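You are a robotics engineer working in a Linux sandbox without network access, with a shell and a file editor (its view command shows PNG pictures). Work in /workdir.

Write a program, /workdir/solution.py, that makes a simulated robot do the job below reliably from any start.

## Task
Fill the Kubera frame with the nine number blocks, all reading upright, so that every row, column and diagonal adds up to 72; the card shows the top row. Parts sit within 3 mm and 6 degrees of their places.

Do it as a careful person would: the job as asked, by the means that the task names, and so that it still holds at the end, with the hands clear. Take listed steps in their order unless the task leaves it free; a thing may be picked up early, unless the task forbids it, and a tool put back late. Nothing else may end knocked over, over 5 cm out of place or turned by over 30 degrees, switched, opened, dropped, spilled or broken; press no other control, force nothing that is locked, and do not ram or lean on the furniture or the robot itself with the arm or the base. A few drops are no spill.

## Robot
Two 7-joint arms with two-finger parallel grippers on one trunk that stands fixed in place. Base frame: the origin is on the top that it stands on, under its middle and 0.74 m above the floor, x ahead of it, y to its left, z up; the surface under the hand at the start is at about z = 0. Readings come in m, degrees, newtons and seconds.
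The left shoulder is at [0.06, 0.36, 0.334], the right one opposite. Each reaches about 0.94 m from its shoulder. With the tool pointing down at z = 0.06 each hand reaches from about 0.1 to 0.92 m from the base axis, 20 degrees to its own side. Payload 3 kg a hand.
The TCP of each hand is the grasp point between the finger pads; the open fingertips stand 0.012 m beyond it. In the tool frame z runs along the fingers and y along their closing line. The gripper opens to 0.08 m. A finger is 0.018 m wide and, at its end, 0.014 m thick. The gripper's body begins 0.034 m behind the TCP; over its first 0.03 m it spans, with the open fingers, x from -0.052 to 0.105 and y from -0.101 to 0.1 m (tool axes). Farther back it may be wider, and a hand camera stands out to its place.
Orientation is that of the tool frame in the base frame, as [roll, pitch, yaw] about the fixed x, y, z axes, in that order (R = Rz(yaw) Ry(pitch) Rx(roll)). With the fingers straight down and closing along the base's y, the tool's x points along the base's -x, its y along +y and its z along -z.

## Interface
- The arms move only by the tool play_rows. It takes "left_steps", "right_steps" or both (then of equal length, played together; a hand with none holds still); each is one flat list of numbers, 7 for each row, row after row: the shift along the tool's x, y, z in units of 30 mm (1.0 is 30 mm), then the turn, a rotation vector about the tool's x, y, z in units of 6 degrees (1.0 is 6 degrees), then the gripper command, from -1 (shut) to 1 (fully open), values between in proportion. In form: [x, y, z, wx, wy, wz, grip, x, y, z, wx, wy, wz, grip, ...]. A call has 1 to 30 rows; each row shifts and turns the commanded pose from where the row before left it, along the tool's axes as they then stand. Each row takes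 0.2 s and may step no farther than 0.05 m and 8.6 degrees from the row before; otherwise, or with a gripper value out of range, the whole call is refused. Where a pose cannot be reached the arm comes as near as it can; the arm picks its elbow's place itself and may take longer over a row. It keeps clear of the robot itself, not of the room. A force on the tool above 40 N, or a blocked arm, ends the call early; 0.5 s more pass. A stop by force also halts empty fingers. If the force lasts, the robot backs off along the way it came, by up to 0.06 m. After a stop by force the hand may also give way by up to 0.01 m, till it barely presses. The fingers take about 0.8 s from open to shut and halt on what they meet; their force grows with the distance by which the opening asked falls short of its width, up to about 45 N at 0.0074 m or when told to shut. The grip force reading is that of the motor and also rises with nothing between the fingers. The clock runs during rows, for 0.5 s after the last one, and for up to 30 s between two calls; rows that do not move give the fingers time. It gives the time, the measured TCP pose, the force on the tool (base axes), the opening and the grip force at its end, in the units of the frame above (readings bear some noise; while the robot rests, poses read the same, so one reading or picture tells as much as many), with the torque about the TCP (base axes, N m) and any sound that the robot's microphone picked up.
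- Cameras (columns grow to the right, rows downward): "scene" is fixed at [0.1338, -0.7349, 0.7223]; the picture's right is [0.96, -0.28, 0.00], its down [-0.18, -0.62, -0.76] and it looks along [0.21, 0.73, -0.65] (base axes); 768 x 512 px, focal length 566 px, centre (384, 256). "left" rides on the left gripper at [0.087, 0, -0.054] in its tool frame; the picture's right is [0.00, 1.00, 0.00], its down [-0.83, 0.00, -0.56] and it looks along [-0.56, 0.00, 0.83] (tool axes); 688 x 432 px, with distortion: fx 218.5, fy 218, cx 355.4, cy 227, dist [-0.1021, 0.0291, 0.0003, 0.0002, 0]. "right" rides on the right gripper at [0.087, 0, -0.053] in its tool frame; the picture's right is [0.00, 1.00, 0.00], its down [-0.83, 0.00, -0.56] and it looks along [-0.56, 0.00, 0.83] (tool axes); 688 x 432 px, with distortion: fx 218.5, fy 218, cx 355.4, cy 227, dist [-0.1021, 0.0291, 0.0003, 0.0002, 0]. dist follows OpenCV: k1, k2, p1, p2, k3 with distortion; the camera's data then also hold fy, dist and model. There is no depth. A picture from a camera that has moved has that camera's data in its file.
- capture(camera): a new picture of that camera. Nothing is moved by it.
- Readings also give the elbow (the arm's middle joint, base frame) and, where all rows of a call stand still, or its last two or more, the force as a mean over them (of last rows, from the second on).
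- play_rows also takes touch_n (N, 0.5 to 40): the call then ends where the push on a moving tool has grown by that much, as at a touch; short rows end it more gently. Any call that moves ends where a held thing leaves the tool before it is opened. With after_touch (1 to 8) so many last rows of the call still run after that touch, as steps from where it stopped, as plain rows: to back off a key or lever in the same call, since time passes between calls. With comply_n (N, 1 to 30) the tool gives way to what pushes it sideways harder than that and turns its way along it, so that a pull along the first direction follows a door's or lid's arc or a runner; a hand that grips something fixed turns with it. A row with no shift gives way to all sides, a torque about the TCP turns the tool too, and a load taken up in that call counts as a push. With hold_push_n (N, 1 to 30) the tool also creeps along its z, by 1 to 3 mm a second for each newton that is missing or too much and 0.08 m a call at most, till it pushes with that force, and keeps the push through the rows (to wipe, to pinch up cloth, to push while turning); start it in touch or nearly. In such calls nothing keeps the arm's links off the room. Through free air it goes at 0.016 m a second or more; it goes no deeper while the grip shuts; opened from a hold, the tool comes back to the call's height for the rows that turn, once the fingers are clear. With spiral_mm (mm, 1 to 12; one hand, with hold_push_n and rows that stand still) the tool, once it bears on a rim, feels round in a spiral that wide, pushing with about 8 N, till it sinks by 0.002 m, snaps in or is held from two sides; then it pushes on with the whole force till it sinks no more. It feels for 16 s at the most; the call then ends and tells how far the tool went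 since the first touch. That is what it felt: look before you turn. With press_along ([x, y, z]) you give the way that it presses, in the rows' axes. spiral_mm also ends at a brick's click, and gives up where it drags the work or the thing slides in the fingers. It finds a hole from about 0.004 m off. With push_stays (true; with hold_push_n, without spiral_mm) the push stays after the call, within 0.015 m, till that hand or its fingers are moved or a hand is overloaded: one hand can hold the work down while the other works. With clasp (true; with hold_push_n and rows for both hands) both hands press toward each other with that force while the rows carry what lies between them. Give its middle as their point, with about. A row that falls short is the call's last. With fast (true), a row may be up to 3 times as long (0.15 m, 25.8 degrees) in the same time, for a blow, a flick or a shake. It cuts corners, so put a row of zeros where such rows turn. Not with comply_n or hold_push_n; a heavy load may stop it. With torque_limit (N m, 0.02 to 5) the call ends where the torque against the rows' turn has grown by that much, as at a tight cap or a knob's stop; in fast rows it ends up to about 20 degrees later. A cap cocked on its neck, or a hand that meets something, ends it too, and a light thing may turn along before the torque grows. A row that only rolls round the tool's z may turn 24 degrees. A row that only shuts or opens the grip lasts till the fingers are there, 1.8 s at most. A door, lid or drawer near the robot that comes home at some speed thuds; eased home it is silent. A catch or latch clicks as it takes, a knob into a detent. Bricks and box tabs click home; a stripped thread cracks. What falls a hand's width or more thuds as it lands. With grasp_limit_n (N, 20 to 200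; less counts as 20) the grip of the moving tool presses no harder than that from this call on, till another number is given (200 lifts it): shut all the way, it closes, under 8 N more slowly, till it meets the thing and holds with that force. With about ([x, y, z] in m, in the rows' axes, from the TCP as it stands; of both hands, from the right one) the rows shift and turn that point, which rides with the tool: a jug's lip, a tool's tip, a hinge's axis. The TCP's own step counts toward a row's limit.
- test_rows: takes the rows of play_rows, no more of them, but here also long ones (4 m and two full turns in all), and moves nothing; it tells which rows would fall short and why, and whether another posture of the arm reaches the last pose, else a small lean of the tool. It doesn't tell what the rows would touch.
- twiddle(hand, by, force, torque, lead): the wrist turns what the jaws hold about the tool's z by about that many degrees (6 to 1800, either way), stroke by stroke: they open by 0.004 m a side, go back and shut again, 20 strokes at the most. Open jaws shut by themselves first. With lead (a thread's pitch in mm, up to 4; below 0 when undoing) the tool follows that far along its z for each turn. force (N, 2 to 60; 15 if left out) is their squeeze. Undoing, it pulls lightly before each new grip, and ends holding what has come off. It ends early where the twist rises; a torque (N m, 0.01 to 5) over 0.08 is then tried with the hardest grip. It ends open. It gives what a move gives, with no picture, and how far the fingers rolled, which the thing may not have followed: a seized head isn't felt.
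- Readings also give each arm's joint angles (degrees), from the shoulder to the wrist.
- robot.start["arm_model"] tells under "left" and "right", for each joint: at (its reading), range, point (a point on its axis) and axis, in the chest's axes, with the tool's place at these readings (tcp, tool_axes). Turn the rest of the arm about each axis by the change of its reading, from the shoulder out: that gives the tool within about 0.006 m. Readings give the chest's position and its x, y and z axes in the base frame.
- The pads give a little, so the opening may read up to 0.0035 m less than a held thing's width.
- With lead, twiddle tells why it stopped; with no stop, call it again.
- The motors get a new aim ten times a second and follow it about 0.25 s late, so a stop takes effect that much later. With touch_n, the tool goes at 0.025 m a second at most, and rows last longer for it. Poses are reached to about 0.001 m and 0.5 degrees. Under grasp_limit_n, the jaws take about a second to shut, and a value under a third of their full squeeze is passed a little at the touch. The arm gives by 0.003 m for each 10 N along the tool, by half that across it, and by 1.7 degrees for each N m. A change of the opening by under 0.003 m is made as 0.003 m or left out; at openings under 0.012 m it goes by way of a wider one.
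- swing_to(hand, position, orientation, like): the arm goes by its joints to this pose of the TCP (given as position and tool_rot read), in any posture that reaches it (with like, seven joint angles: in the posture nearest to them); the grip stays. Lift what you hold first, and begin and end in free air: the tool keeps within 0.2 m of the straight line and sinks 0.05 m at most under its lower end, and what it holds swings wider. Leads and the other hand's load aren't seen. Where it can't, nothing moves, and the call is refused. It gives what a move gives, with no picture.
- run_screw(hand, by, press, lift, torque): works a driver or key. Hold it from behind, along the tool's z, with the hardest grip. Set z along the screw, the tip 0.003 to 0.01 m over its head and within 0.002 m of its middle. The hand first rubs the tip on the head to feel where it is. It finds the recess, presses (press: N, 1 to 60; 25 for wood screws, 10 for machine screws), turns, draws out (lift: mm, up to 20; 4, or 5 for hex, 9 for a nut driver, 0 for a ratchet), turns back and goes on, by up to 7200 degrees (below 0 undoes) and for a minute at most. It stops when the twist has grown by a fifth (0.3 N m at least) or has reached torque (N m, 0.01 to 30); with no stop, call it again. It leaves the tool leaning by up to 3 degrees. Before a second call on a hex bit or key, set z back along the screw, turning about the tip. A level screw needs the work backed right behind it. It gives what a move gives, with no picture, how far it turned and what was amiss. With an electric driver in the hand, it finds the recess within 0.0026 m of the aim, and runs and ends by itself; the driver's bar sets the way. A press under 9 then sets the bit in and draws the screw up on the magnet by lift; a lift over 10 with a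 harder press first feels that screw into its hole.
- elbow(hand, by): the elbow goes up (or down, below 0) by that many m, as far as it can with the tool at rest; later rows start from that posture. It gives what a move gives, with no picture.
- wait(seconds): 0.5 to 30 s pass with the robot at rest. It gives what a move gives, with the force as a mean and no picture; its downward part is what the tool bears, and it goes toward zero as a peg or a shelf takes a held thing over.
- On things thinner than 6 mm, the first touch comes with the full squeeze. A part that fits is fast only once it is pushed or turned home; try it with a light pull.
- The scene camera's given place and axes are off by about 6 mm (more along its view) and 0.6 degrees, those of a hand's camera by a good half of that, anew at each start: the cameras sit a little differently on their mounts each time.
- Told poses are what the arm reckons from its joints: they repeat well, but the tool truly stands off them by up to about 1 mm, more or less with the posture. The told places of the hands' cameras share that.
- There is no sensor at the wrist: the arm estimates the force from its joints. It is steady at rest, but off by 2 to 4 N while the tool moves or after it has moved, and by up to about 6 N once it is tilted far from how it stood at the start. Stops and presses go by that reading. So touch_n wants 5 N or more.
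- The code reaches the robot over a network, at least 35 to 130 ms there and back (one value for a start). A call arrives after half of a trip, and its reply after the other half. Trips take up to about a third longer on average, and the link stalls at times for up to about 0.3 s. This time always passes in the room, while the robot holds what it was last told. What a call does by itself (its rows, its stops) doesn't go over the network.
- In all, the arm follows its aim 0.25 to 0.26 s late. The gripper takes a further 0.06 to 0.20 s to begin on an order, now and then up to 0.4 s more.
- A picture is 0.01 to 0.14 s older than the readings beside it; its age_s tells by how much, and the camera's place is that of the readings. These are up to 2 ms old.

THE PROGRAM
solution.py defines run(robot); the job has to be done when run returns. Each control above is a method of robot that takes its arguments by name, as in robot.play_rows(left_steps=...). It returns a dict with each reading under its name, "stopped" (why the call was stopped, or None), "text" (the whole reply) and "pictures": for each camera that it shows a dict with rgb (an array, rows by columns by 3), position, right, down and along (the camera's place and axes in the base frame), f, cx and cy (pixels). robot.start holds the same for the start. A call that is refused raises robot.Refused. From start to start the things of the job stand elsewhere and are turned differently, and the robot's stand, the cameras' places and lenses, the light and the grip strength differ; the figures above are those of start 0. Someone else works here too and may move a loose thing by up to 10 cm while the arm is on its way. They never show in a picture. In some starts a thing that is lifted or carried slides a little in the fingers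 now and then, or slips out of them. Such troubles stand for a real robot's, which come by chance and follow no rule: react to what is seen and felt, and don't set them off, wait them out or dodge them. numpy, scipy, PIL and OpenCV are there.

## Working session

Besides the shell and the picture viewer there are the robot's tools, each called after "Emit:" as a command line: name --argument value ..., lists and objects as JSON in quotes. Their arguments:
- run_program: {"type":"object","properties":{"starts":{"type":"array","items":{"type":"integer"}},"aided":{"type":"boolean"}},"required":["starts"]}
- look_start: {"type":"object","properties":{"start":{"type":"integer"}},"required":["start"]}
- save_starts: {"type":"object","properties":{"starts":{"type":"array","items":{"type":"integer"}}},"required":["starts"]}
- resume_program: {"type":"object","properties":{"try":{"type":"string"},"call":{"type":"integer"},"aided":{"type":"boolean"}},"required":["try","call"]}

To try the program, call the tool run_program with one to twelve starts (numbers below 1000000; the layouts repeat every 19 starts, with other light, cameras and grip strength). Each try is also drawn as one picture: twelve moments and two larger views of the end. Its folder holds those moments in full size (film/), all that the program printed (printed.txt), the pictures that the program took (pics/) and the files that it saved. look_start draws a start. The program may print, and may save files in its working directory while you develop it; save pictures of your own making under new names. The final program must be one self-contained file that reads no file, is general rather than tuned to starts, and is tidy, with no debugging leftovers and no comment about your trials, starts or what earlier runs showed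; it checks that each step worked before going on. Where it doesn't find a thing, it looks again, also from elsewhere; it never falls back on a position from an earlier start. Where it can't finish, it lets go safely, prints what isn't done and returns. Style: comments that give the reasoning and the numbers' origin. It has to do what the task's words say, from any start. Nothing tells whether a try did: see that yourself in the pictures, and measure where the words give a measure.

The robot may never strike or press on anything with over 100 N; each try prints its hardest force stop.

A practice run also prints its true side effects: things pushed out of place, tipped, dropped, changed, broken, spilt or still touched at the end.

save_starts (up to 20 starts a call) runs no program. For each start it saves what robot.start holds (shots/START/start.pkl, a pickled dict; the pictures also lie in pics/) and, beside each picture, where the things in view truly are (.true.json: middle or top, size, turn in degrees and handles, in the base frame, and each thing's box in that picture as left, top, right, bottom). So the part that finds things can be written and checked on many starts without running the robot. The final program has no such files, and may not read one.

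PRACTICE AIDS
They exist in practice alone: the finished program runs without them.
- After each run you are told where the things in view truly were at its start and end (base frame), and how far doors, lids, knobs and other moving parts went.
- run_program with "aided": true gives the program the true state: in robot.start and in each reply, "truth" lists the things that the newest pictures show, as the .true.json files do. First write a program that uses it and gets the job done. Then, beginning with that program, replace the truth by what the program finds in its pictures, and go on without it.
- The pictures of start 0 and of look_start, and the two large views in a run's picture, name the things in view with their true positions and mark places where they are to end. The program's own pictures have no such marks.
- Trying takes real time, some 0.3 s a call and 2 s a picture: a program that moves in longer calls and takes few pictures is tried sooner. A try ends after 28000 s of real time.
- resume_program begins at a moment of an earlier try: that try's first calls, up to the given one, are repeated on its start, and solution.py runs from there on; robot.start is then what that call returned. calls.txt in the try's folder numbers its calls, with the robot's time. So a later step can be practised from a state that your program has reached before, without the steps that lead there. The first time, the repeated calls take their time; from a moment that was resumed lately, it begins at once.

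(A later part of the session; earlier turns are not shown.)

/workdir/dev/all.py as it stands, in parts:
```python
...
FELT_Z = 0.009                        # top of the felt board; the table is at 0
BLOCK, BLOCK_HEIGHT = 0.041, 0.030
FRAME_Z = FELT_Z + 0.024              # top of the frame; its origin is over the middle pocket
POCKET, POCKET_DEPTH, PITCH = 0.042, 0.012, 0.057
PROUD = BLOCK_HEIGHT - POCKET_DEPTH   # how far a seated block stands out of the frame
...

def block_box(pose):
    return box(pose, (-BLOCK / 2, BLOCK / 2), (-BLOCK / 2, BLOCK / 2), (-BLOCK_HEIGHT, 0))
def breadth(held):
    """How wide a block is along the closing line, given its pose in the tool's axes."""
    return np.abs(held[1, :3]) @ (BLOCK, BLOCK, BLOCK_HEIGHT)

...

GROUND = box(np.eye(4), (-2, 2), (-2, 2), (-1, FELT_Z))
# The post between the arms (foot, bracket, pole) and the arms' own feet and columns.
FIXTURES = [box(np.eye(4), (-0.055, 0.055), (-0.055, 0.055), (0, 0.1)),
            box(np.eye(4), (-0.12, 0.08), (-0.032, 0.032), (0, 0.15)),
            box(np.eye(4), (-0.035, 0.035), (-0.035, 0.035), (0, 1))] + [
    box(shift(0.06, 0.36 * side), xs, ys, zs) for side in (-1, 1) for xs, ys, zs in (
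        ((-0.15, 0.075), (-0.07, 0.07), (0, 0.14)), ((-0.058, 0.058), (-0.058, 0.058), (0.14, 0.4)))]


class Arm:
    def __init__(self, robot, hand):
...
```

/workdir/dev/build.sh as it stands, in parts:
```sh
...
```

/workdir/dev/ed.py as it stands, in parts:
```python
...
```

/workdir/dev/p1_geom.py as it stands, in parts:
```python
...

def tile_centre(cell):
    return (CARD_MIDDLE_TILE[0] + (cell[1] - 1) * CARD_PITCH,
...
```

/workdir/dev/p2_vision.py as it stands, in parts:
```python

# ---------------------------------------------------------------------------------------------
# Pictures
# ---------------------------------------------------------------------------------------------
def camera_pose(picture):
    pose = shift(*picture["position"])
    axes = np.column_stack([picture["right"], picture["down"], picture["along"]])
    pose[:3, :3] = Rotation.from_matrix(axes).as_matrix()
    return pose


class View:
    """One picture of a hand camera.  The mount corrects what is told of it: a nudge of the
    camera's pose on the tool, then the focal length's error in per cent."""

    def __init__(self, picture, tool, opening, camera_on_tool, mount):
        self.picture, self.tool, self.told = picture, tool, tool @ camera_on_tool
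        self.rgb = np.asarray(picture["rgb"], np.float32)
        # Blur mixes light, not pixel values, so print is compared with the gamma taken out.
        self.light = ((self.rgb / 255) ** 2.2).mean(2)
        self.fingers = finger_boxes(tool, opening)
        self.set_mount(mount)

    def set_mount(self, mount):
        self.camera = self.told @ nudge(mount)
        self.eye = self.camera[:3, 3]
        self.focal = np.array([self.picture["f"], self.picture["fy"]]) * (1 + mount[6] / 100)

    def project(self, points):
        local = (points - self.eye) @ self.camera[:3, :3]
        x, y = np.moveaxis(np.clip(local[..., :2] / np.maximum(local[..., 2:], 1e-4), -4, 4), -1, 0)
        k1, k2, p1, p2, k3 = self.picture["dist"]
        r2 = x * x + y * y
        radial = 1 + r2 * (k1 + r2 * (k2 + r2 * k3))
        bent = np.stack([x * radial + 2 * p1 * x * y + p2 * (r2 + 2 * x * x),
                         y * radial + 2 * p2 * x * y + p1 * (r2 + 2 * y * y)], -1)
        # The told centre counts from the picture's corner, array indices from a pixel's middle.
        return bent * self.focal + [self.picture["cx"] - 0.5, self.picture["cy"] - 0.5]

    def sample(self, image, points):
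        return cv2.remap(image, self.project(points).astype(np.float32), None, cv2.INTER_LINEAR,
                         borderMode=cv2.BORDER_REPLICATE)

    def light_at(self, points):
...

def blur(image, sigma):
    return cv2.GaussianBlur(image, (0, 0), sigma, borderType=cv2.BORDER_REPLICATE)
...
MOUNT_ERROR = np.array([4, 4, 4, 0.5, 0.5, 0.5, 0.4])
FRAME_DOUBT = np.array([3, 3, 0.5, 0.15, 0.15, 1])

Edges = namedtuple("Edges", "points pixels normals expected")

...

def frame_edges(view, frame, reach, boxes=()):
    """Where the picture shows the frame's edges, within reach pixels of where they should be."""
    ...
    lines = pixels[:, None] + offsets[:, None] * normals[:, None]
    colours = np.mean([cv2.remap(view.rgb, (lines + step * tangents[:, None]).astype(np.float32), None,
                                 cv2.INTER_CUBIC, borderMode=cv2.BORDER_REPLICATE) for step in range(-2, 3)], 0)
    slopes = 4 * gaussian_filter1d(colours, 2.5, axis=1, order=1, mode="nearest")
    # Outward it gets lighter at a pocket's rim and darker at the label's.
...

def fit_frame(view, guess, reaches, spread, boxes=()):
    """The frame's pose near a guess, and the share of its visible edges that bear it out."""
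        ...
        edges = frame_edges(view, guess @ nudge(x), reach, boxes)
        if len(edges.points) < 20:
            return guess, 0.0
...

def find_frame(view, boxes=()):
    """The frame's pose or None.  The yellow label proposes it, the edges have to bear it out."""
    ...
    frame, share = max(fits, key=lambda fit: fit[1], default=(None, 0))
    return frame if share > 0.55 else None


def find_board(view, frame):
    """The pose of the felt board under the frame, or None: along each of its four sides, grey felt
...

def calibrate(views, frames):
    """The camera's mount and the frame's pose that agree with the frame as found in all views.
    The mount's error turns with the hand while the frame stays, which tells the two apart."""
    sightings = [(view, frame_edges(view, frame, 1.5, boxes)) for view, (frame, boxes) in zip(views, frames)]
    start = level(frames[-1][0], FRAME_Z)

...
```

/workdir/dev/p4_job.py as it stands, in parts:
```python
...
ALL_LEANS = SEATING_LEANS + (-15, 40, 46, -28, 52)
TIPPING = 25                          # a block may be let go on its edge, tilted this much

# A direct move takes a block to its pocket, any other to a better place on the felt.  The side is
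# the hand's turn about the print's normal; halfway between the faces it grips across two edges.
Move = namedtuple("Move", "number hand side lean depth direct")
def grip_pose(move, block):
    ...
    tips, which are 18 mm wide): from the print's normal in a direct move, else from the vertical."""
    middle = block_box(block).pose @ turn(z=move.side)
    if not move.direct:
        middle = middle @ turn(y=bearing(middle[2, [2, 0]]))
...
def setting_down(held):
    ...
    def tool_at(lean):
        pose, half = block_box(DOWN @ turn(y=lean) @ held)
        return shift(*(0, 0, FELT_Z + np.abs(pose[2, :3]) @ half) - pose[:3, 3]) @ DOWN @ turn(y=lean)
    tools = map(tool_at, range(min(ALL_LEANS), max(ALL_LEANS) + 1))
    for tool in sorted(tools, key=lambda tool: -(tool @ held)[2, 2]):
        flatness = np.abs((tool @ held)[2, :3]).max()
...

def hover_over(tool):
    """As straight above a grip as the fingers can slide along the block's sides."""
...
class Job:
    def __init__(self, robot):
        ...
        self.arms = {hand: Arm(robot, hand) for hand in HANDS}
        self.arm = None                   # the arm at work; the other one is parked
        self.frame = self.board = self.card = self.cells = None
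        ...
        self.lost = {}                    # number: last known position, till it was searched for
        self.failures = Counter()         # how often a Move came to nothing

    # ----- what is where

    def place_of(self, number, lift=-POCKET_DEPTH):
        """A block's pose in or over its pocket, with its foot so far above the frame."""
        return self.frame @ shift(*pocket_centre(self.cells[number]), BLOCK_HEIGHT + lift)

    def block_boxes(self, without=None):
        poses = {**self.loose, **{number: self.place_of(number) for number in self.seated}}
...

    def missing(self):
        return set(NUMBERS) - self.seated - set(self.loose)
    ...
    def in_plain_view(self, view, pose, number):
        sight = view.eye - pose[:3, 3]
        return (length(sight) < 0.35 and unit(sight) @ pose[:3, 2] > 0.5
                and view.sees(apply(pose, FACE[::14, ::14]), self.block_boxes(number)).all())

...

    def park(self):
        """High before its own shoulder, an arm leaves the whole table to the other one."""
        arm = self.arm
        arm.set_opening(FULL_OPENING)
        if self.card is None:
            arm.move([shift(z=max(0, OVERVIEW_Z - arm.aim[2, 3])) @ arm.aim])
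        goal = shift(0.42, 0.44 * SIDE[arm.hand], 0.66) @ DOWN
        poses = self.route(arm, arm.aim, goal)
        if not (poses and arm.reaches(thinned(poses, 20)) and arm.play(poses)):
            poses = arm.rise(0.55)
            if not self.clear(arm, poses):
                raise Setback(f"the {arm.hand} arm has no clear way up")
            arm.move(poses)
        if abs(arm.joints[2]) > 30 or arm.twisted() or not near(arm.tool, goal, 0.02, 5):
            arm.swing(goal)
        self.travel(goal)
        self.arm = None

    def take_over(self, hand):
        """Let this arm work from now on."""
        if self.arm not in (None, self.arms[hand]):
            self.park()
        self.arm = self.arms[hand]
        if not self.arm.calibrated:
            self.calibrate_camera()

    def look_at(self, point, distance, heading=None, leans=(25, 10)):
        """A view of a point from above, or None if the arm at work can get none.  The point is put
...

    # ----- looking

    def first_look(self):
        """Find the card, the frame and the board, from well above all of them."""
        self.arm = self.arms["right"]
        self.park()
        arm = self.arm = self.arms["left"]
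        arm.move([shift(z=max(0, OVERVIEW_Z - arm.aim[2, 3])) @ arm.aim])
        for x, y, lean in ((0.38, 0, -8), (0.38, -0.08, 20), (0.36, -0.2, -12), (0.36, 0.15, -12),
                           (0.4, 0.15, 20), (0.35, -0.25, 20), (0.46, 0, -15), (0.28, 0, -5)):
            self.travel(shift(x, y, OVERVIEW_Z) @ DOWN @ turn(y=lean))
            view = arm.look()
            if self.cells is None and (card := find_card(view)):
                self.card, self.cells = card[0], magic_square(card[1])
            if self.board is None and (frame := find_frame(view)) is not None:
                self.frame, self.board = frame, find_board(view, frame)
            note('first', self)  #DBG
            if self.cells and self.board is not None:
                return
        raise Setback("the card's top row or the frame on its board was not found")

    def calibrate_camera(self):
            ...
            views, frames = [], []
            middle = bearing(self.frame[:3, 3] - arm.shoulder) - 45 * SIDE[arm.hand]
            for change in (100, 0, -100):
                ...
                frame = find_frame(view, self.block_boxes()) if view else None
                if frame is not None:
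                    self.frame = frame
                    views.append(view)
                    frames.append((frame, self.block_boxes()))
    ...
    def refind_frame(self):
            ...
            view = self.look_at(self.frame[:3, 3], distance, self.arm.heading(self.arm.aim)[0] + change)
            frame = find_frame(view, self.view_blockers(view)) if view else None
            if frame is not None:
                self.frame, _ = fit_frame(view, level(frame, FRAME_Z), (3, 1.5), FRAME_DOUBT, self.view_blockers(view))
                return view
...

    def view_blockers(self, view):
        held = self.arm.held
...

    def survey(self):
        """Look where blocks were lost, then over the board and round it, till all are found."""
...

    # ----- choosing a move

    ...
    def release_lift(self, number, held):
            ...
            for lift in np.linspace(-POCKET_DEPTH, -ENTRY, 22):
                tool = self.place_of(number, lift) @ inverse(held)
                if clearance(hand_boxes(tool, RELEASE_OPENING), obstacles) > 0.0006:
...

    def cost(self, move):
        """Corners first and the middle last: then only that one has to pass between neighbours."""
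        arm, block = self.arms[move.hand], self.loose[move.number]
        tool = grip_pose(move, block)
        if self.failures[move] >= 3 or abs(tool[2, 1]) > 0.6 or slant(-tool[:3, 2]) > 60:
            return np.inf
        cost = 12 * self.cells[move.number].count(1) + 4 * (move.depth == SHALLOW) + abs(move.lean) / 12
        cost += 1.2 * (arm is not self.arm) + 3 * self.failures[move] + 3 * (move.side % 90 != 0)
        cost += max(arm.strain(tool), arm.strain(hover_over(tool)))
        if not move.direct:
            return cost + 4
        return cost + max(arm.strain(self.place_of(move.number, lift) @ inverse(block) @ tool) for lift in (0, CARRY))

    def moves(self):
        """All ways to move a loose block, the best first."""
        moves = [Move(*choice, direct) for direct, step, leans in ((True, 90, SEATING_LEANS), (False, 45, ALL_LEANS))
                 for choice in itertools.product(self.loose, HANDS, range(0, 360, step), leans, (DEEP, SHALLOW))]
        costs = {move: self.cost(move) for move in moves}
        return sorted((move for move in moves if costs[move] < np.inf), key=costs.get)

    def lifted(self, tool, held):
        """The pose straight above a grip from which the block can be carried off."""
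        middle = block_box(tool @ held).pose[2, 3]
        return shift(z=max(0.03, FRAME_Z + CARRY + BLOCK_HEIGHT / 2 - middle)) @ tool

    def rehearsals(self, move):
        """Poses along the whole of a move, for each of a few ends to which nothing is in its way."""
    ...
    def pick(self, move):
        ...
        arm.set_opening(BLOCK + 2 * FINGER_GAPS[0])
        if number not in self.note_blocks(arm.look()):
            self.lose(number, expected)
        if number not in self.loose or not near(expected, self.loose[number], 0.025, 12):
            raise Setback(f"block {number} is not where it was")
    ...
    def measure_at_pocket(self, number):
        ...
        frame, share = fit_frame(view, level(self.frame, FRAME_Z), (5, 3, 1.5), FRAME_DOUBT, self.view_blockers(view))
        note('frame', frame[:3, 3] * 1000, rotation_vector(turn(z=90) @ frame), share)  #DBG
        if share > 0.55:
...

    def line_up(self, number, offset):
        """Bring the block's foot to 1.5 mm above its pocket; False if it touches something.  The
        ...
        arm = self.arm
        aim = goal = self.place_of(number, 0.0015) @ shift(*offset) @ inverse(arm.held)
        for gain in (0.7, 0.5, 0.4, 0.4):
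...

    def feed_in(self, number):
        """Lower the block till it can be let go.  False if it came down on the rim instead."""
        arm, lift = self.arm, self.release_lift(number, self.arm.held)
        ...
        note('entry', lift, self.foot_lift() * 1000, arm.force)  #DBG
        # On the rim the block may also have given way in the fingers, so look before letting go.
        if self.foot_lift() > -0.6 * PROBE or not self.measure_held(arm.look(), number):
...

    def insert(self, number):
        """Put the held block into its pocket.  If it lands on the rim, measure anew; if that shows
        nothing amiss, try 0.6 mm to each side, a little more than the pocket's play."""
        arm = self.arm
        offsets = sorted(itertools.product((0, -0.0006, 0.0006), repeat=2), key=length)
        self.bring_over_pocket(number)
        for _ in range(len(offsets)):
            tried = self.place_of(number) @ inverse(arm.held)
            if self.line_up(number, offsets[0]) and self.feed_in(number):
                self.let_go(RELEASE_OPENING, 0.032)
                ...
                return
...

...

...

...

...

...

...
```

```bash
cd /workdir/dev && python3 - <<'E'
from ed import F
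with F('p2_vision.py') as f:
    f.rep('''# ---------------------------------------------------------------------------------------------
# The frame
''','''# ---------------------------------------------------------------------------------------------
# A block that has tumbled, so that no number shows on top
# ---------------------------------------------------------------------------------------------
# For each of a block's edges: the normals of the two faces that meet there, and points along it.
EDGE_FACES = np.array([(a, b) for a, b in itertools.combinations([*np.eye(3), *-np.eye(3)], 2) if a @ b == 0])
EDGE_POINTS = np.array([BLOCK_SIZE / 2 * (a + b + np.outer(centred(5, 0.38), np.cross(a, b)))
                        for a, b in EDGE_FACES])
OUTLINED = 0.74                       # a block's edges score over 0.8, other things under 0.7


def unlikeness(some, others):
    """How unlike colours are, from 0 to 1; by their ratio, which is the same in light and shade."""
    return np.tanh(4 * length(np.log((some + 10) / (others + 10))))


def outline_scores(view, middles, gap):
    """For many poses of a block's middle: how unlike the picture is on the two sides of its edges."""
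    turns, places = middles[:, None, :3, :3].swapaxes(2, 3), middles[:, None, None, :3, 3]
    points = EDGE_POINTS @ turns + places
    in_front = (((view.eye - points[:, :, :1]) * (EDGE_FACES @ turns)).sum(3) > 0).any(2)
    pixels = view.project(points)
    along = pixels[:, :, -1:] - pixels[:, :, :1]
    across = gap * unit(along)[..., ::-1] * (1, -1)
    image = blur(view.rgb, gap / 2)
    sides = [pick_pixels(image, side.reshape(len(middles), -1, 2)) for side in (pixels - across, pixels + across)]
    contrasts = unlikeness(*sides).reshape(*in_front.shape, -1).mean(2)
    return np.average(contrasts, 1, length(along[:, :, 0]) * in_front + 1e-9)


def fit_outline(views, guesses, spread):
    """The best score and pose for a block's middle: scatter poses round the guesses by the spread
    (mm, degrees), keep the best, and go on with less scatter and less blur."""
    middles, random = np.array(guesses), np.random.default_rng(0)
    for size in 0.84 ** np.arange(16):
        scattered = middles[random.integers(len(middles), size=500)]
        steps = random.normal(size=(len(scattered), 6)) * spread * size
        scattered[:, :3, 3] += steps[:, :3] / 1000
        scattered[:, :3, :3] = Rotation.from_rotvec(steps[:, 3:], degrees=True).as_matrix() @ scattered[:, :3, :3]
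        middles = np.concatenate([middles, scattered])
        scores = np.mean([outline_scores(view, middles, 0.8 + 2 * size) for view in views], 0)
        middles = middles[np.argsort(-scores)[:25]]
    return scores.max(), middles[0]


def printed_face(views, middle, boxes):
    """Of a block's two square faces, either the one that is seen better shows ink, or the other."""
    both = [middle @ turn(x=flip) @ shift(z=BLOCK_HEIGHT / 2) for flip in (0, 180)]
    choices = []
    for view, (face, other) in itertools.product(views, (both, both[::-1])):
        points = apply(face, 0.75 * FACE)
        seen, patch = view.sees(points, boxes, 0), view.sample(view.rgb, points)
        ink = np.average(unlikeness(blur(patch, 1.5), blur(patch, 6)), weights=seen + 1e-9)
        choices.append((seen.mean() * unit(view.eye - face[:3, 3]) @ face[:3, 2], face if ink > 0.2 else other))
        if choices[-1][0] > 0.05: note('ink', choices[-1][0], ink)  #DBG
    return max(choices, key=lambda choice: choice[0])[1]


def find_tumbled(views, spot, boxes):
    """The pose of a block within 0.15 m of a spot and outside the known boxes, or None.  A plain
    patch that is unlike its surroundings in all views proposes its top; the edges have to bear it
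    out.  Which way up the print stands on its face is left open."""
    steps = centred(75, 0.004)
    grid = np.array([plane_grid(steps, steps) + (*spot[:2], z) for z in np.arange(0.03, 0.095, 0.006)])
    flats = np.array([[view.sample(blur(view.rgb, 1), plane) for plane in grid] for view in views])

    def unlike_ring(cells):
        offsets = [apply(turn(z=angle), (cells, 0, 0))[:2].round().astype(int) for angle in range(0, 360, 30)]
        return np.mean([unlikeness(flats, np.roll(flats, offset, (2, 3))) for offset in offsets], (0, 1))
    merit = (unlike_ring(8) - unlike_ring(3)) * np.all([view.covers(grid) for view in views], 0)
    for pose, half in boxes:
        merit[(np.abs(apply(inverse(pose), grid)) < half + 0.006).all(3)] = 0
    for _ in range(6):
        top = grid[np.unravel_index(merit.argmax(), merit.shape)]
        merit[length(grid - top) < 0.02] = 0
        fits = [fit_outline(views, [shift(*top) @ turn(z=heading) @ lying for heading in range(0, 180, 10)],
                            (4, 4, 7, 7, 7, 7))
                for lying in (shift(z=-BLOCK_HEIGHT / 2), shift(z=-BLOCK / 2) @ turn(x=90))]
        score, middle = max(fits, key=lambda fit: fit[0])
        note('outline', score, middle[:3, 3] * 1000, slant(middle[:3, 2]))  #DBG
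        if score > OUTLINED and clearance([Box(middle, BLOCK_SIZE / 8)], [*boxes, GROUND]) > 0:
            return printed_face(views, middle, boxes)
    return None


# ---------------------------------------------------------------------------------------------
# The frame
''')
    f.rep('''        return cv2.remap(image, self.project(points).astype(np.float32), None, cv2.INTER_LINEAR,
                         borderMode=cv2.BORDER_REPLICATE)
''','''        return pick_pixels(image, self.project(points))
''')
    f.rep('''def blur(image''','''def pick_pixels(image, pixels, interpolation=cv2.INTER_LINEAR):
    return cv2.remap(image, pixels.astype(np.float32), None, interpolation, borderMode=cv2.BORDER_REPLICATE)


def blur(image''')
    f.between('    colours = np.mean([cv2.remap','    slopes = 4','''    colours = np.mean([pick_pixels(view.rgb, lines + step * tangents[:, None], cv2.INTER_CUBIC)
                       for step in range(-2, 3)], 0)
''')
with F('p0_head.py') as f:
    f.rep('BLOCK, BLOCK_HEIGHT = 0.041, 0.030\n','BLOCK, BLOCK_HEIGHT = 0.041, 0.030\nBLOCK_SIZE = np.array([BLOCK, BLOCK, BLOCK_HEIGHT])\n')
with F('p1_geom.py') as f:
    f.rep('@ (BLOCK, BLOCK, BLOCK_HEIGHT)','@ BLOCK_SIZE')
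    f.rep('''def block_box''','''GROUND = box(np.eye(4), (-2, 2), (-2, 2), (-1, FELT_Z))
# The post between the arms (foot, bracket, pole) and the arms' own feet and columns.
FIXTURES = [box(np.eye(4), (-0.055, 0.055), (-0.055, 0.055), (0, 0.1)),
            box(np.eye(4), (-0.12, 0.08), (-0.032, 0.032), (0, 0.15)),
            box(np.eye(4), (-0.035, 0.035), (-0.035, 0.035), (0, 1))] + [
    box(shift(0.06, 0.36 * side), xs, ys, zs) for side in (-1, 1) for xs, ys, zs in (
        ((-0.15, 0.075), (-0.07, 0.07), (0, 0.14)), ((-0.058, 0.058), (-0.058, 0.058), (0.14, 0.4)))]


def block_box''')
with F('p3_arm.py') as f:
    f.between('GROUND = box','class Arm','')
E
cat > t9.py <<'E'
import sys; sys.path.insert(0,'/workdir/dev')
from tdata import *
import all as S, time
from multiprocessing import Pool
cv2.setNumThreads(1)
D=list(tumbles(S,sys.argv[1:]))
def one(i):
    t=D[i]; views=[t['mk'](c) for c in t['calls']]; t0=time.time(); L=[]
    S.note=lambda k,*a: L.append(k[0]+':'+','.join('%.2f'%x for x in a if np.ndim(x)==0))
    l=[l for l in open(t['run']+'/dbg.txt') if l.startswith('  first')][-1]; x,y,h=map(float,re.search(r'\[(.*?)\]',l).group(1).split())
    boxes=[S.block_box(p) for p in t['seated'].values()]+[S.frame_box(t['frame']),S.card_box(S.shift(x/1e3,y/1e3)@S.turn(z=h)@S.turn(x=60))]+S.FIXTURES
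    B=lambda o:S.Box(S.shift(*o['truth']['centre'])@S.turn(z=o['truth']['yaw']),np.array([.02,.02,.02]))
    boxes+=[B(o) for o in D if o['run']==t['run'] and o is not t]
    P=S.find_tumbled(views,t['spot'],boxes); tr=t['truth']; L.append('||')
    Q=S.find_tumbled(views,t['spot'],boxes+[B(t)])
    return f"{t['run'][-3:]} {t['n']} tilt {tr['tilt']} {time.time()-t0:.1f}s "+('None' if P is None else f"e{S.length(S.block_box(P).pose[:3,3]-tr['centre'])*1e3:.0f} T{S.slant(P[:3,2]):.0f} ")+f" FP={None if Q is None else Q[:3,3].round(3)} "+' '.join(L)
with Pool(2) as p: print('\n'.join(p.map(one,range(len(D)))))
E
cd .. && bash dev/build.sh && OMP_NUM_THREADS=1 python3 dev/t9.py runs/010_start{100,102,38} | sed 's/,[0-9]*\.[0-9]* o:/ o:/g'
```

```text
100 20 tilt 0 6.0s None FP=None o:0.92 o:0.42 o:0.32 o:0.43 o:0.50 o:0.50,83.91 || o:0.92 o:0.42 o:0.32 o:0.43 o:0.50 o:0.50,83.91
100 21 tilt 90 3.7s e1 T89  FP=None o:0.90,88.75 i:0.23,0.04 i:0.29,0.31 || o:0.90 o:0.46 o:0.31 o:0.43 o:0.33 o:0.38,56.33
100 28 tilt 174 3.6s e2 T174  FP=None o:0.83,5.56 i:0.90,0.05 i:0.74,0.06 i:0.81,0.05 || o:0.48 o:0.57 o:0.97 o:0.83 o:0.42 o:0.53,86.76
100 24 tilt 90 3.7s e4 T84  FP=None o:0.99,96.21 || o:0.53 o:0.67 o:0.49 o:0.61 o:0.63 o:0.56,119.99
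100 22 tilt 90 3.6s e1 T89  FP=None o:0.97,89.13 i:0.10,0.28 i:0.26,0.08 i:0.22,0.41 || o:0.69 o:0.97 o:0.33 o:0.58 o:0.81 o:0.31,106.58
100 26 tilt 0 5.8s None FP=None o:0.51 o:0.35 o:0.90 o:0.23 o:0.57 o:0.51,96.09 || o:0.51 o:0.35 o:0.90 o:0.23 o:0.57 o:0.51,96.09
102 25 tilt 180 3.5s e1 T179  FP=None o:0.94,1.31 i:0.82,0.04 i:0.95,0.04 i:0.81,0.03 || o:0.94 o:0.96 o:0.63 o:0.40 o:0.43 o:0.43,93.86
102 24 tilt 180 3.5s e1 T180  FP=None o:0.99,0.34 i:0.91,0.04 i:0.87,0.04 i:0.79,0.02 || o:0.68 o:0.99 o:0.45 o:0.48 o:0.43 o:0.59,86.27
102 22 tilt 90 3.5s e0 T89  FP=None o:0.98,89.04 i:0.45,0.08 i:0.27,0.40 || o:0.98 o:0.77 o:0.56 o:0.69 o:0.43 o:0.41,49.14
102 20 tilt 90 3.5s e1 T89  FP=None o:0.98,90.96 i:0.27,0.59 i:0.32,0.08 || o:0.98 o:0.95 o:0.70 o:0.44 o:0.59 o:0.94,0.66
t38 26 tilt 90 3.5s e0 T89  FP=None o:0.83,89.02 i:0.22,0.05 i:0.29,0.05 i:0.24,0.37 || o:0.96 o:0.82 o:0.84 o:0.28 o:0.37 o:0.28,110.09
t38 25 tilt 90 3.5s e1 T89  FP=None o:0.95,89.07 i:0.45,0.08 i:0.30,0.53 || o:0.92 o:0.77 o:0.95 o:0.88 o:0.88 o:0.86,90.97
t38 24 tilt 90 3.3s e1 T90  FP=None o:0.96,90.34 i:0.09,0.17 i:0.25,0.12 i:0.44,0.62 || o:0.87 o:0.58 o:0.53 o:0.85 o:0.42 o:0.53,19.45
t38 28 tilt 90 3.4s e1 T91  FP=None o:0.88,88.56 i:0.14,0.46 i:0.30,0.63 i:0.32,0.13 || o:0.88 o:0.57 o:0.27 o:0.40 o:0.39 o:0.25,8.81
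t38 22 tilt 90 3.3s e1 T90  FP=None o:0.89,89.83 i:0.28,0.07 i:0.26,0.39 || o:0.89 o:0.77 o:0.25 o:0.93 o:0.92 o:0.55,73.08
t38 20 tilt 180 3.3s e1 T178  FP=None o:0.98,1.84 i:0.93,0.02 i:0.84,0.02 i:0.85,0.02 || o:0.98 o:0.45 o:0.89 o:0.35 o:0.27 o:0.42,26.19
```

```bash
cd /workdir/dev && sed -i 's/flats = np.array(\[\[view.sample(blur(view.rgb, 1), plane)/flats = np.array([[view.sample(blur(view.rgb, 4), plane)/' p2_vision.py && cd .. && bash dev/build.sh && OMP_NUM_THREADS=1 python3 dev/t9.py runs/010_start{100,102,38} | sed 's/,[0-9]*\.[0-9]* o:/ o:/g; s/||.*//; s/i:.*//'
```

```text
100 20 tilt 0 3.8s e1 T2  FP=None o:0.97,2.18 
100 21 tilt 90 3.8s e1 T89  FP=None o:0.90,88.59 
100 28 tilt 174 3.7s e2 T174  FP=None o:0.83,5.95 
100 24 tilt 90 5.9s None FP=None o:0.67 o:0.50 o:0.67 o:0.51 o:0.31 o:0.56,120.13 
100 22 tilt 90 4.3s e0 T89  FP=None o:0.90 o:0.97,90.63 
100 26 tilt 0 6.0s None FP=None o:0.58 o:0.33 o:0.23 o:0.42 o:0.53 o:0.62,113.80 
102 25 tilt 180 3.7s e1 T179  FP=None o:0.94,1.31 
102 24 tilt 180 3.8s e1 T179  FP=None o:0.99,1.04 
102 22 tilt 90 3.6s e0 T89  FP=None o:0.98,89.04 
102 20 tilt 90 5.7s None FP=None o:0.89 o:0.82 o:0.59 o:0.44 o:0.40 o:0.60,24.42 
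t38 26 tilt 90 3.6s e1 T89  FP=None o:0.82,89.20 
t38 25 tilt 90 3.5s e1 T89  FP=None o:0.95,89.07 
t38 24 tilt 90 4.1s e1 T90  FP=None o:0.96,89.96 
t38 28 tilt 90 4.4s e1 T91  FP=None o:0.88 o:0.88,88.56 
t38 22 tilt 90 4.5s e1 T89  FP=None o:0.88 o:0.89,89.50 
t38 20 tilt 180 4.1s e1 T178  FP=None o:0.98,1.84 
```

```bash
cd /workdir/dev && sed -i 's/view.sample(blur(view.rgb, 4), plane)/view.sample(blur(view.rgb, 1.5), plane)/; s/(unlike_ring(8) - unlike_ring(3))/(unlike_ring(8) - 0.6 * unlike_ring(3))/' p2_vision.py && cd .. && bash dev/build.sh && OMP_NUM_THREADS=1 python3 dev/t9.py runs/010_start{100,102,38} | sed 's/,[0-9]*\.[0-9]* o:/ o:/g; s/||.*//; s/i:.*//'
```

```text
100 20 tilt 0 5.8s e1 T2  FP=None o:0.92 o:0.50 o:0.32 o:0.35 o:0.97,2.18 
100 21 tilt 90 4.1s e1 T89  FP=None o:0.90,88.70 
100 28 tilt 174 3.8s e2 T174  FP=None o:0.83,5.69 
100 24 tilt 90 3.8s e4 T84  FP=None o:0.99,96.21 
100 22 tilt 90 3.8s e1 T89  FP=None o:0.97,89.13 
100 26 tilt 0 6.3s None FP=None o:0.60 o:0.90 o:0.94 o:0.62 o:0.35 o:0.27,29.25 
102 25 tilt 180 4.1s e1 T178  FP=None o:0.94,2.28 
102 24 tilt 180 4.1s e1 T179  FP=None o:0.99,1.04 
102 22 tilt 90 3.8s e0 T89  FP=None o:0.98,89.04 
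102 20 tilt 90 3.8s e1 T89  FP=None o:0.98,90.96 
t38 26 tilt 90 4.1s e1 T89  FP=None o:0.82,88.93 
t38 25 tilt 90 4.1s e1 T89  FP=None o:0.95,89.07 
t38 24 tilt 90 3.9s e1 T90  FP=None o:0.96,90.34 
t38 28 tilt 90 3.5s e1 T90  FP=None o:0.88,90.18 
t38 22 tilt 90 4.0s e1 T90  FP=None o:0.89,89.83 
t38 20 tilt 180 3.8s e1 T178  FP=None o:0.98,1.84 
```

```bash
cd /workdir/dev && python3 - <<'E'
from ed import F
with F('p4_job.py') as f:
    f.rep('''TIPPING = 25                          # a block may be let go on its edge, tilted this much
''','''TIPPING = 25                          # a block may be let go on its edge, tilted this much
SIX_FACES = [turn(*quarter) for quarter in ((0, 0), (90, 0), (-90, 0), (0, 90), (0, -90), (180, 0))]
''')
    f.rep('''# A direct move takes a block to its pocket, any other to a better place on the felt.  The side is
# the hand's turn about the print's normal; halfway between the faces it grips across two edges.''',
'''# A direct move takes a block to its pocket; any other takes it to a better place on the felt and
# rolls its number up.  The side is the hand's turn about the top face's normal; halfway between the
# faces it grips across two edges.''')
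    f.rep('''    middle = block_box(block).pose @ turn(z=move.side)
''','''    middle = max(block_box(block).pose @ SIX_FACES, key=lambda pose: pose[2, 2]) @ turn(z=move.side)
''')
    f.between('    tools = map(tool_at','def hover_over','''    def merit(tool):
        up = (tool @ held)[2, :3]
        return round(up[2]), np.abs(up).max()
    for tool in sorted(map(tool_at, range(min(ALL_LEANS), max(ALL_LEANS) + 1)), key=merit, reverse=True):
        steady = merit(tool)[1] > np.cos(np.radians(TIPPING))
        if steady and clearance(hand_boxes(tool, FULL_OPENING), [GROUND]) > 0.003:
            return tool
    return None


''')
    f.rep('''@ DOWN @ turn(y=lean)
    def merit''','''@ DOWN @ turn(y=lean)

    def merit''')
    f.rep('''        self.arm = None                   # the arm at work; the other one is parked''','''        self.arm = self.arms["right"]     # the arm at work; the other one is parked''')
    f.rep('''        self.failures = Counter()         # how often a Move came to nothing
''','''        self.failures = Counter()         # how often a Move came to nothing
        self.regrips = Counter()          # how often a number was set down face up
''')
    f.rep('''        return (length(sight) < 0.35 and unit(sight) @ pose[:3, 2] > 0.5
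''','''        return (length(sight) < 0.35 and unit(sight) @ pose[:3, 2] > 0.5 and slant(pose[:3, 2]) < TIPPING
''')
    f.between('    def park(self):','    def look_at','''    def park(self):
        """High before its own shoulder, an arm leaves the whole table to the other one.  There it
        also has room to get back into the upright posture."""
        arm = self.arm
        goal = shift(0.42, 0.44 * SIDE[arm.hand], 0.66) @ DOWN
        poses = self.route(arm, arm.aim, goal)
        if not (poses and arm.reaches(thinned(poses, 20)) and arm.play(poses)):
            poses = arm.rise(0.55)
            if not self.clear(arm, poses[1:]):
                raise Setback(f"the {arm.hand} arm has no clear way up")
            arm.move(poses)
        if abs(arm.joints[2]) > 30 or arm.twisted() or not near(arm.tool, goal, 0.02, 5):
            arm.swing(goal)
        self.travel(goal)
        arm.set_opening(FULL_OPENING)

    def take_over(self, hand):
        """Let this arm work from now on."""
        if self.arm.hand != hand or self.arm.twisted():
            self.park()
        self.arm = self.arms[hand]
        if not self.arm.calibrated:
            self.calibrate_camera()

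''')
    f.rep('''    # ----- looking

''','''    def look_round(self, point, distance, leans):
        """Views of a point from three sides, as far as the arm can get them."""
        side = SIDE[self.arm.hand]
        middle = bearing(point - self.arm.shoulder) - 45 * side
        views = [self.look_at(point, distance, middle + change * side, leans) for change in (100, 0, -100)]
        return [view for view in views if view]

    # ----- looking

''')
    f.rep('''        self.arm = self.arms["right"]
        self.park()
        arm = self.arm = self.arms["left"]
        arm.move([shift(z=max(0, OVERVIEW_Z - arm.aim[2, 3])) @ arm.aim])
''','''        for arm in self.arms.values():
            arm.move([shift(z=max(0, OVERVIEW_Z - arm.aim[2, 3])) @ arm.aim])
        self.park()
        arm = self.arm = self.arms["left"]
''')
    f.rep('''raise Setback("the card's top row or the frame on its board was not found")''','''raise GiveUp("the card's top row or the frame on its board was not found")''')
    f.between('''            middle = bearing(self.frame[:3, 3] - arm.shoulder) - 45''','''                if frame is not None:
                    self.frame = frame
''','''            for view in self.look_round(self.frame[:3, 3], distance, (10, 25, 0)):
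                frame = find_frame(view, self.block_boxes())
''')
    f.between('    def survey(self):','    # ----- choosing','''    def glance(self, spot):
        """Look for numbers round a spot.  False if the arm gets no view of it."""
        view = self.look_at(spot, 0.24)
        if view:
            self.note_blocks(view)
            if self.missing() & set(self.lost):
                self.note_blocks(view, FRAME_Z + BLOCK_HEIGHT + PROUD / 2)       # fallen on the frame
        return view is not None

    def inspect(self, spot):
        """Look for tumbled blocks round a spot.  False if the arm gets too few views of it."""
        views = self.look_round(spot, 0.22, (0, 10, 25))
        for view in views:
            self.note_blocks(view)
        while len(views) > 1 and self.missing():
            pose = find_tumbled(views, spot, self.obstacles())
            if pose is None:
                break
            # If it is another of the missing blocks, that will show once its number is up.
            self.loose[max(self.missing(), key=lambda number: number in self.lost)] = pose
        return len(views) > 1

    def survey(self):
        """Look where blocks were lost, then over the board and round it, till all are found."""
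        lost = [position for number, position in self.lost.items() if number in self.missing()]
        board = [apply(self.board, (x, y, 0)) for x, y in (
            (-0.21, 0), (0.21, 0), (0, 0), (0.2, 0.13), (-0.2, 0.13), (0.2, -0.13), (-0.2, -0.13),
            (0.33, 0), (-0.33, 0), (0, 0.15), (0, -0.15), (0.44, 0), (-0.44, 0))]
        for spots, look in itertools.product((lost, board), (self.glance, self.inspect)):
            for hand in sorted(HANDS, key=lambda hand: hand != self.arm.hand):
                if spots and self.missing():
                    self.take_over(hand)
                    spots = [spot for spot in spots
                             if self.missing() and not look(np.array([*spot[:2], FELT_Z + BLOCK_HEIGHT]))]
        self.lost.clear()

''')
    f.between('    def cost(self, move):','    def moves(self):','''    def cost(self, move):
        """Corners first and the middle last: then only that one has to pass between neighbours."""
        arm, block = self.arms[move.hand], self.loose[move.number]
        tool = grip_pose(move, block)
        held, across_edges = inverse(tool) @ block, move.side % 90 != 0
        if self.failures[move] >= 3 or abs(tool[2, 1]) > 0.6 or slant(-tool[:3, 2]) > 60:
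            return np.inf
        cost = 12 * self.cells[move.number].count(1) + 4 * (move.depth == SHALLOW) + abs(move.lean) / 12
        cost += 1.2 * (arm is not self.arm) + 3 * self.failures[move] + 3 * across_edges
        cost += max(arm.strain(tool), arm.strain(hover_over(tool)))
        if slant(block[:3, 2]) > 45:
            # One move can roll a block by a quarter turn; any that falls short of it comes last.
            posture = None if move.direct or across_edges else setting_down(held)
            return np.inf if posture is None else cost + 20 * (min(1, block[2, 2] + 1) - (posture @ held)[2, 2])
        if not move.direct:
            return cost + 4 + 8 * self.regrips[move.number]
        return cost + max(arm.strain(self.place_of(move.number, lift) @ inverse(held)) for lift in (0, CARRY))

''')
    f.between('''        middle = block_box(tool @ held).pose[2, 3]''','    def rehearsals','''        foot = FELT_Z + clearance([block_box(tool @ held)], [GROUND])
        return shift(z=max(0.03, FRAME_Z + CARRY - foot)) @ tool

''')
    f.rep('''        if number not in self.note_blocks(arm.look()):
            self.lose(number, expected)
''','''        view = arm.look()
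        if number not in self.note_blocks(view):
            self.lose(number, expected)
            score, middle = fit_outline([view], [block_box(expected).pose], (1.5, 1.5, 0, 0, 0, 2))
            note('hover outline', score, (middle - block_box(expected).pose)[:3, 3] * 1000)  #DBG
            # From so near, the fingers hide a part of the outline.
            if score > 0.75 * OUTLINED and not move.direct:
                self.loose[number] = middle @ shift(z=BLOCK_HEIGHT / 2)
''')
    f.rep('def line_up(self, number, offset):','def line_up(self, number):')
    f.rep(' @ shift(*offset) @ inverse',' @ inverse')
    f.rep('''    def feed_in(self, number):
        """Lower the block till it can be let go.  False if it came down on the rim instead."""''','''    def feed_in(self, number, feel):
        """Lower the block till it can be let go.  False if it has come down on the rim instead and,
        if it may feel round, has not found the pocket that way either."""''')
    f.rep('''        # On the rim the block may also''','''        if feel and self.foot_lift() > -0.6 * PROBE:
            arm.play([arm.aim], hold_push_n=TOUCH, spiral_mm=2.5, press_along=(-arm.aim[2, :3]).tolist())
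            arm.aim = arm.tool
            self.measure_at_pocket(number)            # the frame may have been dragged a little
        # On the rim the block may also''')
    f.between('    def insert(self','    def let_go','''    def insert(self, number):
        """Put the held block into its pocket.  If it lands on the rim, lift it and measure anew."""
        arm = self.arm
        self.bring_over_pocket(number)
        for feel in (False, True, True, True):
            if self.line_up(number) and self.feed_in(number, feel):
                self.lose(number, self.place_of(number))
                self.let_go(RELEASE_OPENING, 0.032)
                return
            arm.move([shift(z=max(0.003, 0.006 - self.foot_lift())) @ arm.aim], 0.003)
            if not self.measure_at_pocket(number):
                arm.move([self.lifted(arm.aim, arm.held)], 0.015)
                self.bring_over_pocket(number)
        raise Setback(f"block {number} does not enter its pocket")

''')
    f.between('    def set_down(self','    def lower_and_let_go','''    def set_down(self, number):
        """Put the held block on free felt, or failing that right here, and see how it lies."""
        arm = self.arm
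        self.regrips[number] += slant((arm.tool @ arm.held)[:3, 2]) < 45
        for tool in itertools.islice(self.resting_places(arm, number, arm.held), 60):
            poses = self.route(arm, arm.aim, self.lifted(tool, arm.held), arm.held)
            if poses and arm.reaches(thinned(poses, 20) + [tool]):
                arm.move(poses)
                break
        self.lower_and_let_go(number)
        self.note_blocks(arm.look())

''')
    f.between('    def recover(self','    # ----- the whole','''    def recover(self, number):
        """After a setback: get the hand up and empty."""
        arm = self.arm
        arm.aim = arm.tool
        if arm.grips_block():
            arm.play([self.lifted(arm.aim, arm.held)], 0.015)
            self.set_down(number)
            return
        if arm.held is not None:
            self.lose(number, arm.tool @ arm.held)
        opening = min(FULL_OPENING, arm.opening + 0.008) if arm.opening > 0.005 else 0
        try:
            self.let_go(opening, max(0.01, 0.11 - arm.aim[2, 3]))
        except Setback:
            self.park()
        arm.set_opening(FULL_OPENING)

''')
E
grep -n "number" p4_job.py | sed -n '/def pick/,$p' | wc -l
```

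```text
0
```

```bash
cd /workdir/dev && python3 - <<'E'
from ed import F
with F('p4_job.py') as f:
    f.between('    def work(self):','def run(robot)','''    def start_afresh(self):
        """With no move in sight: forget the loose blocks and what has failed, and look for them all."""
        if self.seated or self.loose:
            self.park()
            self.refind_frame()
        self.loose.clear()
        self.failures.clear()
        self.survey()

    def work(self):
        """One block a round, with rounds to spare for setbacks and for blocks that need two grips."""
        self.first_look()
        move, upset, fresh_starts = None, False, 4
        for _ in range(50):
            try:
                if upset:
                    self.recover(move and move.number)
                move, upset = None, False
                if len(self.seated) == len(NUMBERS) and self.confirm():
                    return
                if self.missing() & set(self.lost):
                    self.survey()
                move = self.choose()
                note('MOVE', move)  #DBG
                if move:
                    self.pick(move)
                    if move.direct:
                        self.insert(move.number)
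                        self.press(move.number)
                    else:
                        self.set_down(move.number)
                elif fresh_starts:
                    fresh_starts -= 1
                    self.start_afresh()
                else:
                    raise GiveUp("the other blocks cannot be found or reached")
            except Setback as setback:
                print(f"Setback: {setback}.")
                note('SETBACK', setback)  #DBG
                self.failures[move] += 0.5
                upset = True
        raise GiveUp("there were too many setbacks")

    def withdraw(self):
        """End with the hands empty and clear of everything."""
        self.arm.aim = self.arm.tool
        if self.arm.grips_block():
            self.lower_and_let_go(None)
        self.arm.held = None
        self.park()


''')
E
grep -n "number" p4_job.py | sed -n '/def pick/,$p' | head -0; grep -n "arm.held\b" p4_job.py | wc -l
```

```text
27
```

```bash
cd /workdir/dev && python3 - <<'E'
from ed import F
with F('p4_job.py') as f:
    f.rep("except Setback as setback:","except (Setback, self.robot.Refused) as setback:")
E
cd .. && bash dev/build.sh && tail -2 runs/010_start38/calls.txt runs/010_start100/calls.txt runs/010_start102/calls.txt 2>/dev/null || for s in 38 100 102; do tail -n 1 runs/010_start$s/calls.txt | cut -c1-200; done
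```

```text
239 359.3 s capture
232 384.9 s capture
203 299.9 s capture
```

Emit:
resume_program --try "010_start38" --call 239 --aided true

```text
start 38: the program ran to its end; ended at 574 s after 127 calls; force stops 0; side effects: none; picture: runs/011_start38/film.png
truly, at the start (base frame, m): kubera frame middle [0.335, -0.085, 0.021], turned -90.0 degrees; red number block middle [0.359, -0.294, 0.024], turned -24.0 degrees; white number block middle [0.429, 0.206, 0.02], turned 47.0 degrees; green number block middle [0.457, -0.229, 0.024], turned -143.0 degrees; blue number block middle [0.417, 0.137, 0.024], turned 82.0 degrees; yellow number block middle [0.339, -0.371, 0.021], turned 30.0 degrees; purple number block middle [0.354, 0.09, 0.024], turned -160.0 degrees; orange number block middle [0.371, -0.223, 0.024], turned 48.0 degrees; pink number block middle [0.419, 0.06, 0.024], turned -102.0 degrees; number square card middle [0.605, -0.083, 0.133], turned -88.0 degrees; grey felt board middle [0.335, -0.085, 0.005], turned -90.0 degrees
truly, at the end (base frame, m): kubera frame middle [0.334, -0.085, 0.021], turned -90.0 degrees; red number block middle [0.38, -0.028, 0.036], turned -90.0 degrees; white number block middle [0.378, 0.07, 0.024], turned -53.0 degrees; green number block middle [0.324, -0.06, 0.054], turned 97.0 degrees; blue number block middle [0.28, 0.064, 0.03], turned -80.0 degrees; yellow number block middle [0.368, -0.034, 0.072], turned 30.0 degrees; purple number block middle [0.324, 0.093, 0.03], turned -138.0 degrees; orange number block middle [0.265, -0.029, 0.036], turned -90.0 degrees; black number block middle [0.393, -0.11, 0.054], turned 26.0 degrees; pink number block middle [0.266, -0.142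, 0.036], turned -90.0 degrees
Setback: the left camera could not be calibrated on the frame.
Setback: the left camera could not be calibrated on the frame.
Setback: the left camera could not be calibrated on the frame.
Setback: the left camera could not be calibrated on the frame.
Cannot go on: the other blocks cannot be found or reached.
Not done: blocks [20, 21, 22, 23, 24, 25, 26, 27, 28] are not in their pockets.
```

```bash
cd /workdir && grep -v '^    #' runs/011_start38/dbg.txt | cut -c1-160 | head -30; cat > dev/t10.py <<'E'
import sys; sys.path.insert(0,'/workdir/dev')
from runlib import *
import sol as S
def views(run):
    recs=records(run); m=picmap(run,recs); last=None; cams=None
    for r in recs:
        if r[0]=='cams': cams=r[1]
        if r[0]!='call': continue
        if 'left_position' in r[4]: last=r[4]
        if r[2]=='capture' and last and cams:
            h=r[3]['camera']; yield r[1],(m[r[1]],tool_of(last,h),last[h+'_opening'],cams[h]),r[4].get('truth')
def mk(a): return S.View(picture(a[0]),*a[1:],np.zeros(7))
if __name__=='__main__':
    of=S.fit_frame; L=[]
    def ff(*a):
        r=of(*a); L.append((round(float(r[1]),2),*(r[0][:2,3]*1e3).round().astype(int).tolist(),round(S.bearing(r[0][:3,0])))); return r
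    S.fit_frame=ff
    for run,sl in (('011_start38',slice(0,8)),('009_start13',slice(-1,None)),('009_start18',slice(-1,None)),('009_start2',slice(-1,None)),('009_start12',slice(-1,None)),('009_start12',slice(0,4))):
        for n,a,tr in list(views('/workdir/runs/'+run))[sl]:
            L.clear(); S.find_frame(mk(a)); print(run,n,sorted(L)[::-1][:3])
E
OMP_NUM_THREADS=1 python3 dev/t10.py
```

```text
  #1 pic
  #2 pic
  #9 pic
  first [502.89 -87.71 -88.09] None None True
  #11 pic
  board 0.11976609 0.09730596
  first [502.89 -87.71 -88.09] [320.67 -85.75 -89.92] [330.67 -85.75 90.00] True
MOVE None
  #14 pic
  #17 pic
  #20 pic
  #23 pic
  #26 pic
  #29 pic
  #32 pic
  #35 pic
  #38 pic
SETBACK the left camera could not be calibrated on the frame
MOVE None
  #42 pic
  #45 pic
  #48 pic
  #51 pic
  #54 pic
  #57 pic
  #60 pic
  #63 pic
  #66 pic
SETBACK the left camera could not be calibrated on the frame
MOVE None
011_start38 9 [(0.36, 659, -39, 2), (0.35, 660, 66, -179), (0.32, 633, 155, -176)]
011_start38 11 [(0.79, 321, -86, -90), (0.57, 955, 10, 90), (0.45, 320, -51, -89)]
011_start38 14 [(0.24, 247, -139, -90), (0.23, 592, -44, 91), (0.23, 447, -137, 93)]
011_start38 17 [(0.26, 561, 22, 92), (0.25, 581, -3, 165), (0.18, 369, 5, -85)]
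011_start38 20 [(0.7, 324, -83, -90), (0.4, 325, -45, -90), (0.36, 521, -82, 90)]
011_start38 23 [(0.33, 583, 2, -179), (0.32, 583, 2, -179), (0.28, 547, 50, -174)]
011_start38 26 [(0.44, 321, -69, -90), (0.21, 567, 55, 93), (0.2, 371, 38, -83)]
011_start38 29 [(0.73, 324, -84, -90), (0.4, 617, 40, 40), (0.37, 324, -45, -90)]
009_start13 292 [(0.89, 325, -186, -90), (0.39, 628, 61, -163), (0.32, 524, -188, 90)]
009_start18 450 [(0.61, 388, -74, 88), (0.21, 569, -299, -39), (0.21, 192, -71, -91)]
009_start2 372 [(0.71, 319, -185, -90), (0.28, 516, -186, 90), (0.19, 526, 17, -165)]
009_start12 342 [(0.49, 260, -105, -90), (0.3, 523, -225, -2), (0.23, 491, -195, -1)]
009_start12 5 [(0.99, 257, -108, -90), (0.34, 454, -112, 90), (0.3, 893, -98, 87)]
009_start12 7 [(0.82, 258, -106, -90), (0.38, 843, -142, 84), (0.38, 454, -106, 90)]
009_start12 10 [(0.94, 256, -107, -90), (0.32, 525, -30, 176), (0.31, 524, -30, 176)]
009_start12 13 [(0.95, 259, -105, -90), (0.29, 530, -84, 156), (0.27, 365, -313, 89)]
```

```bash
cd /workdir/dev && python3 - <<'E'
from ed import F
with F('p2_vision.py') as f:
    f.between('def find_frame','def find_board','''def find_frame(view, blockers, last_seen):
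    """The frame's pose or None.  The yellow label and the pose last seen propose it, the edges have
    to bear it out.  For a pose of the frame, blockers gives the boxes that may hide parts of it."""
    red, green, blue = np.moveaxis(view.rgb, 2, 0)
    yellowness = (np.minimum(red, green) - blue) / 255
    template = inside(plane_grid(centred(68, 0.002), centred(17, 0.002)), (0, 0, *FRAME_LABEL[2:]))
    labels = search(view, yellowness, template.astype(np.float32), 0.002, FRAME_Z, range(0, 180, 3), 6)
    guesses = [label @ turn(z=flip) @ shift(y=-FRAME_LABEL[1]) for label in labels for flip in (0, 180)]
    if last_seen is not None:
        guesses.append(level(last_seen, FRAME_Z))
    fits = [fit_frame(view, guess, (7, 5, 3, 2, 1.5), (10, 10, 3, 0.4, 0.4, 4), blockers(guess))
            for guess in guesses]
    frame, share = max(fits, key=lambda fit: fit[1], default=(None, 0))
    return frame if share > BORNE_OUT else None


''')
    f.rep('''FRAME_DOUBT = np.array([3, 3, 0.5, 0.15, 0.15, 1])
''','''FRAME_DOUBT = np.array([3, 3, 0.5, 0.15, 0.15, 1])
BORNE_OUT = 0.55                      # share of the edges; a wrong pose gets about 0.3, a right one 0.9
''')
    f.rep('''def frame_edges(view, frame, reach, boxes=()):''','''def frame_edges(view, frame, reach, boxes):''')
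    f.rep('''spread, boxes=()):''','''spread, boxes):''')
    f.rep('''        if len(edges.points) < 20:''','''        if len(edges.points) < 30:''')
    f.rep('''def calibrate(views, frames):''','''def calibrate(views, frames, boxes):''')
    f.rep('''for view, (frame, boxes) in zip(views, frames)]
    start = level(frames[-1][0], FRAME_Z)''','''for view, frame in zip(views, frames)]
    start = level(frames[-1], FRAME_Z)''')
with F('p1_geom.py') as f:
    f.rep('''def tile_centre''','''def seat(cell, lift=-POCKET_DEPTH):
    """A block's pose on the frame, in or over a pocket, with its foot so far above the frame's top."""
    return shift(*pocket_centre(cell), BLOCK_HEIGHT + lift)


def tile_centre''')
with F('p4_job.py') as f:
    f.between('''        """A block's pose in or over its pocket''','    def block_boxes','''        return self.frame @ seat(self.cells[number], lift)

''')
    f.rep('''    def missing(self):''','''    def blockers(self, frame):
        """What may hide parts of the frame if it lies at this pose."""
        poses = [*self.loose.values(), *(frame @ seat(self.cells[number]) for number in self.seated)]
        if self.arm.held is not None:
            poses.append(self.arm.tool @ self.arm.held)
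        return [block_box(pose) for pose in poses] + ([] if self.card is None else [card_box(self.card)])

    def missing(self):''')
    f.rep('find_frame(view))','find_frame(view, self.blockers, self.frame))')
    f.rep('find_frame(view, self.block_boxes())','find_frame(view, self.blockers, self.frame)')
    f.rep('calibrate(views, frames)','calibrate(views, frames, self.blockers(self.frame))')
    f.rep('find_frame(view, self.view_blockers(view))','find_frame(view, self.blockers, self.frame)')
    f.rep('(3, 1.5), FRAME_DOUBT, self.view_blockers(view))','(3, 1.5), FRAME_DOUBT, self.blockers(frame))')
    f.rep('FRAME_DOUBT, self.view_blockers(view))','FRAME_DOUBT, self.blockers(self.frame))')
    f.between('    def view_blockers','    def glance','')
    f.rep('share > 0.55','share > BORNE_OUT',0)
    f.rep("rotation_vector(turn(z=90) @ frame), share)","rotation_vector(turn(z=90) @ frame), share, frame_edges(view, frame, 1.5, self.blockers(frame)).expected)")
E
cd .. && bash dev/build.sh
```

```text
(no output)
```

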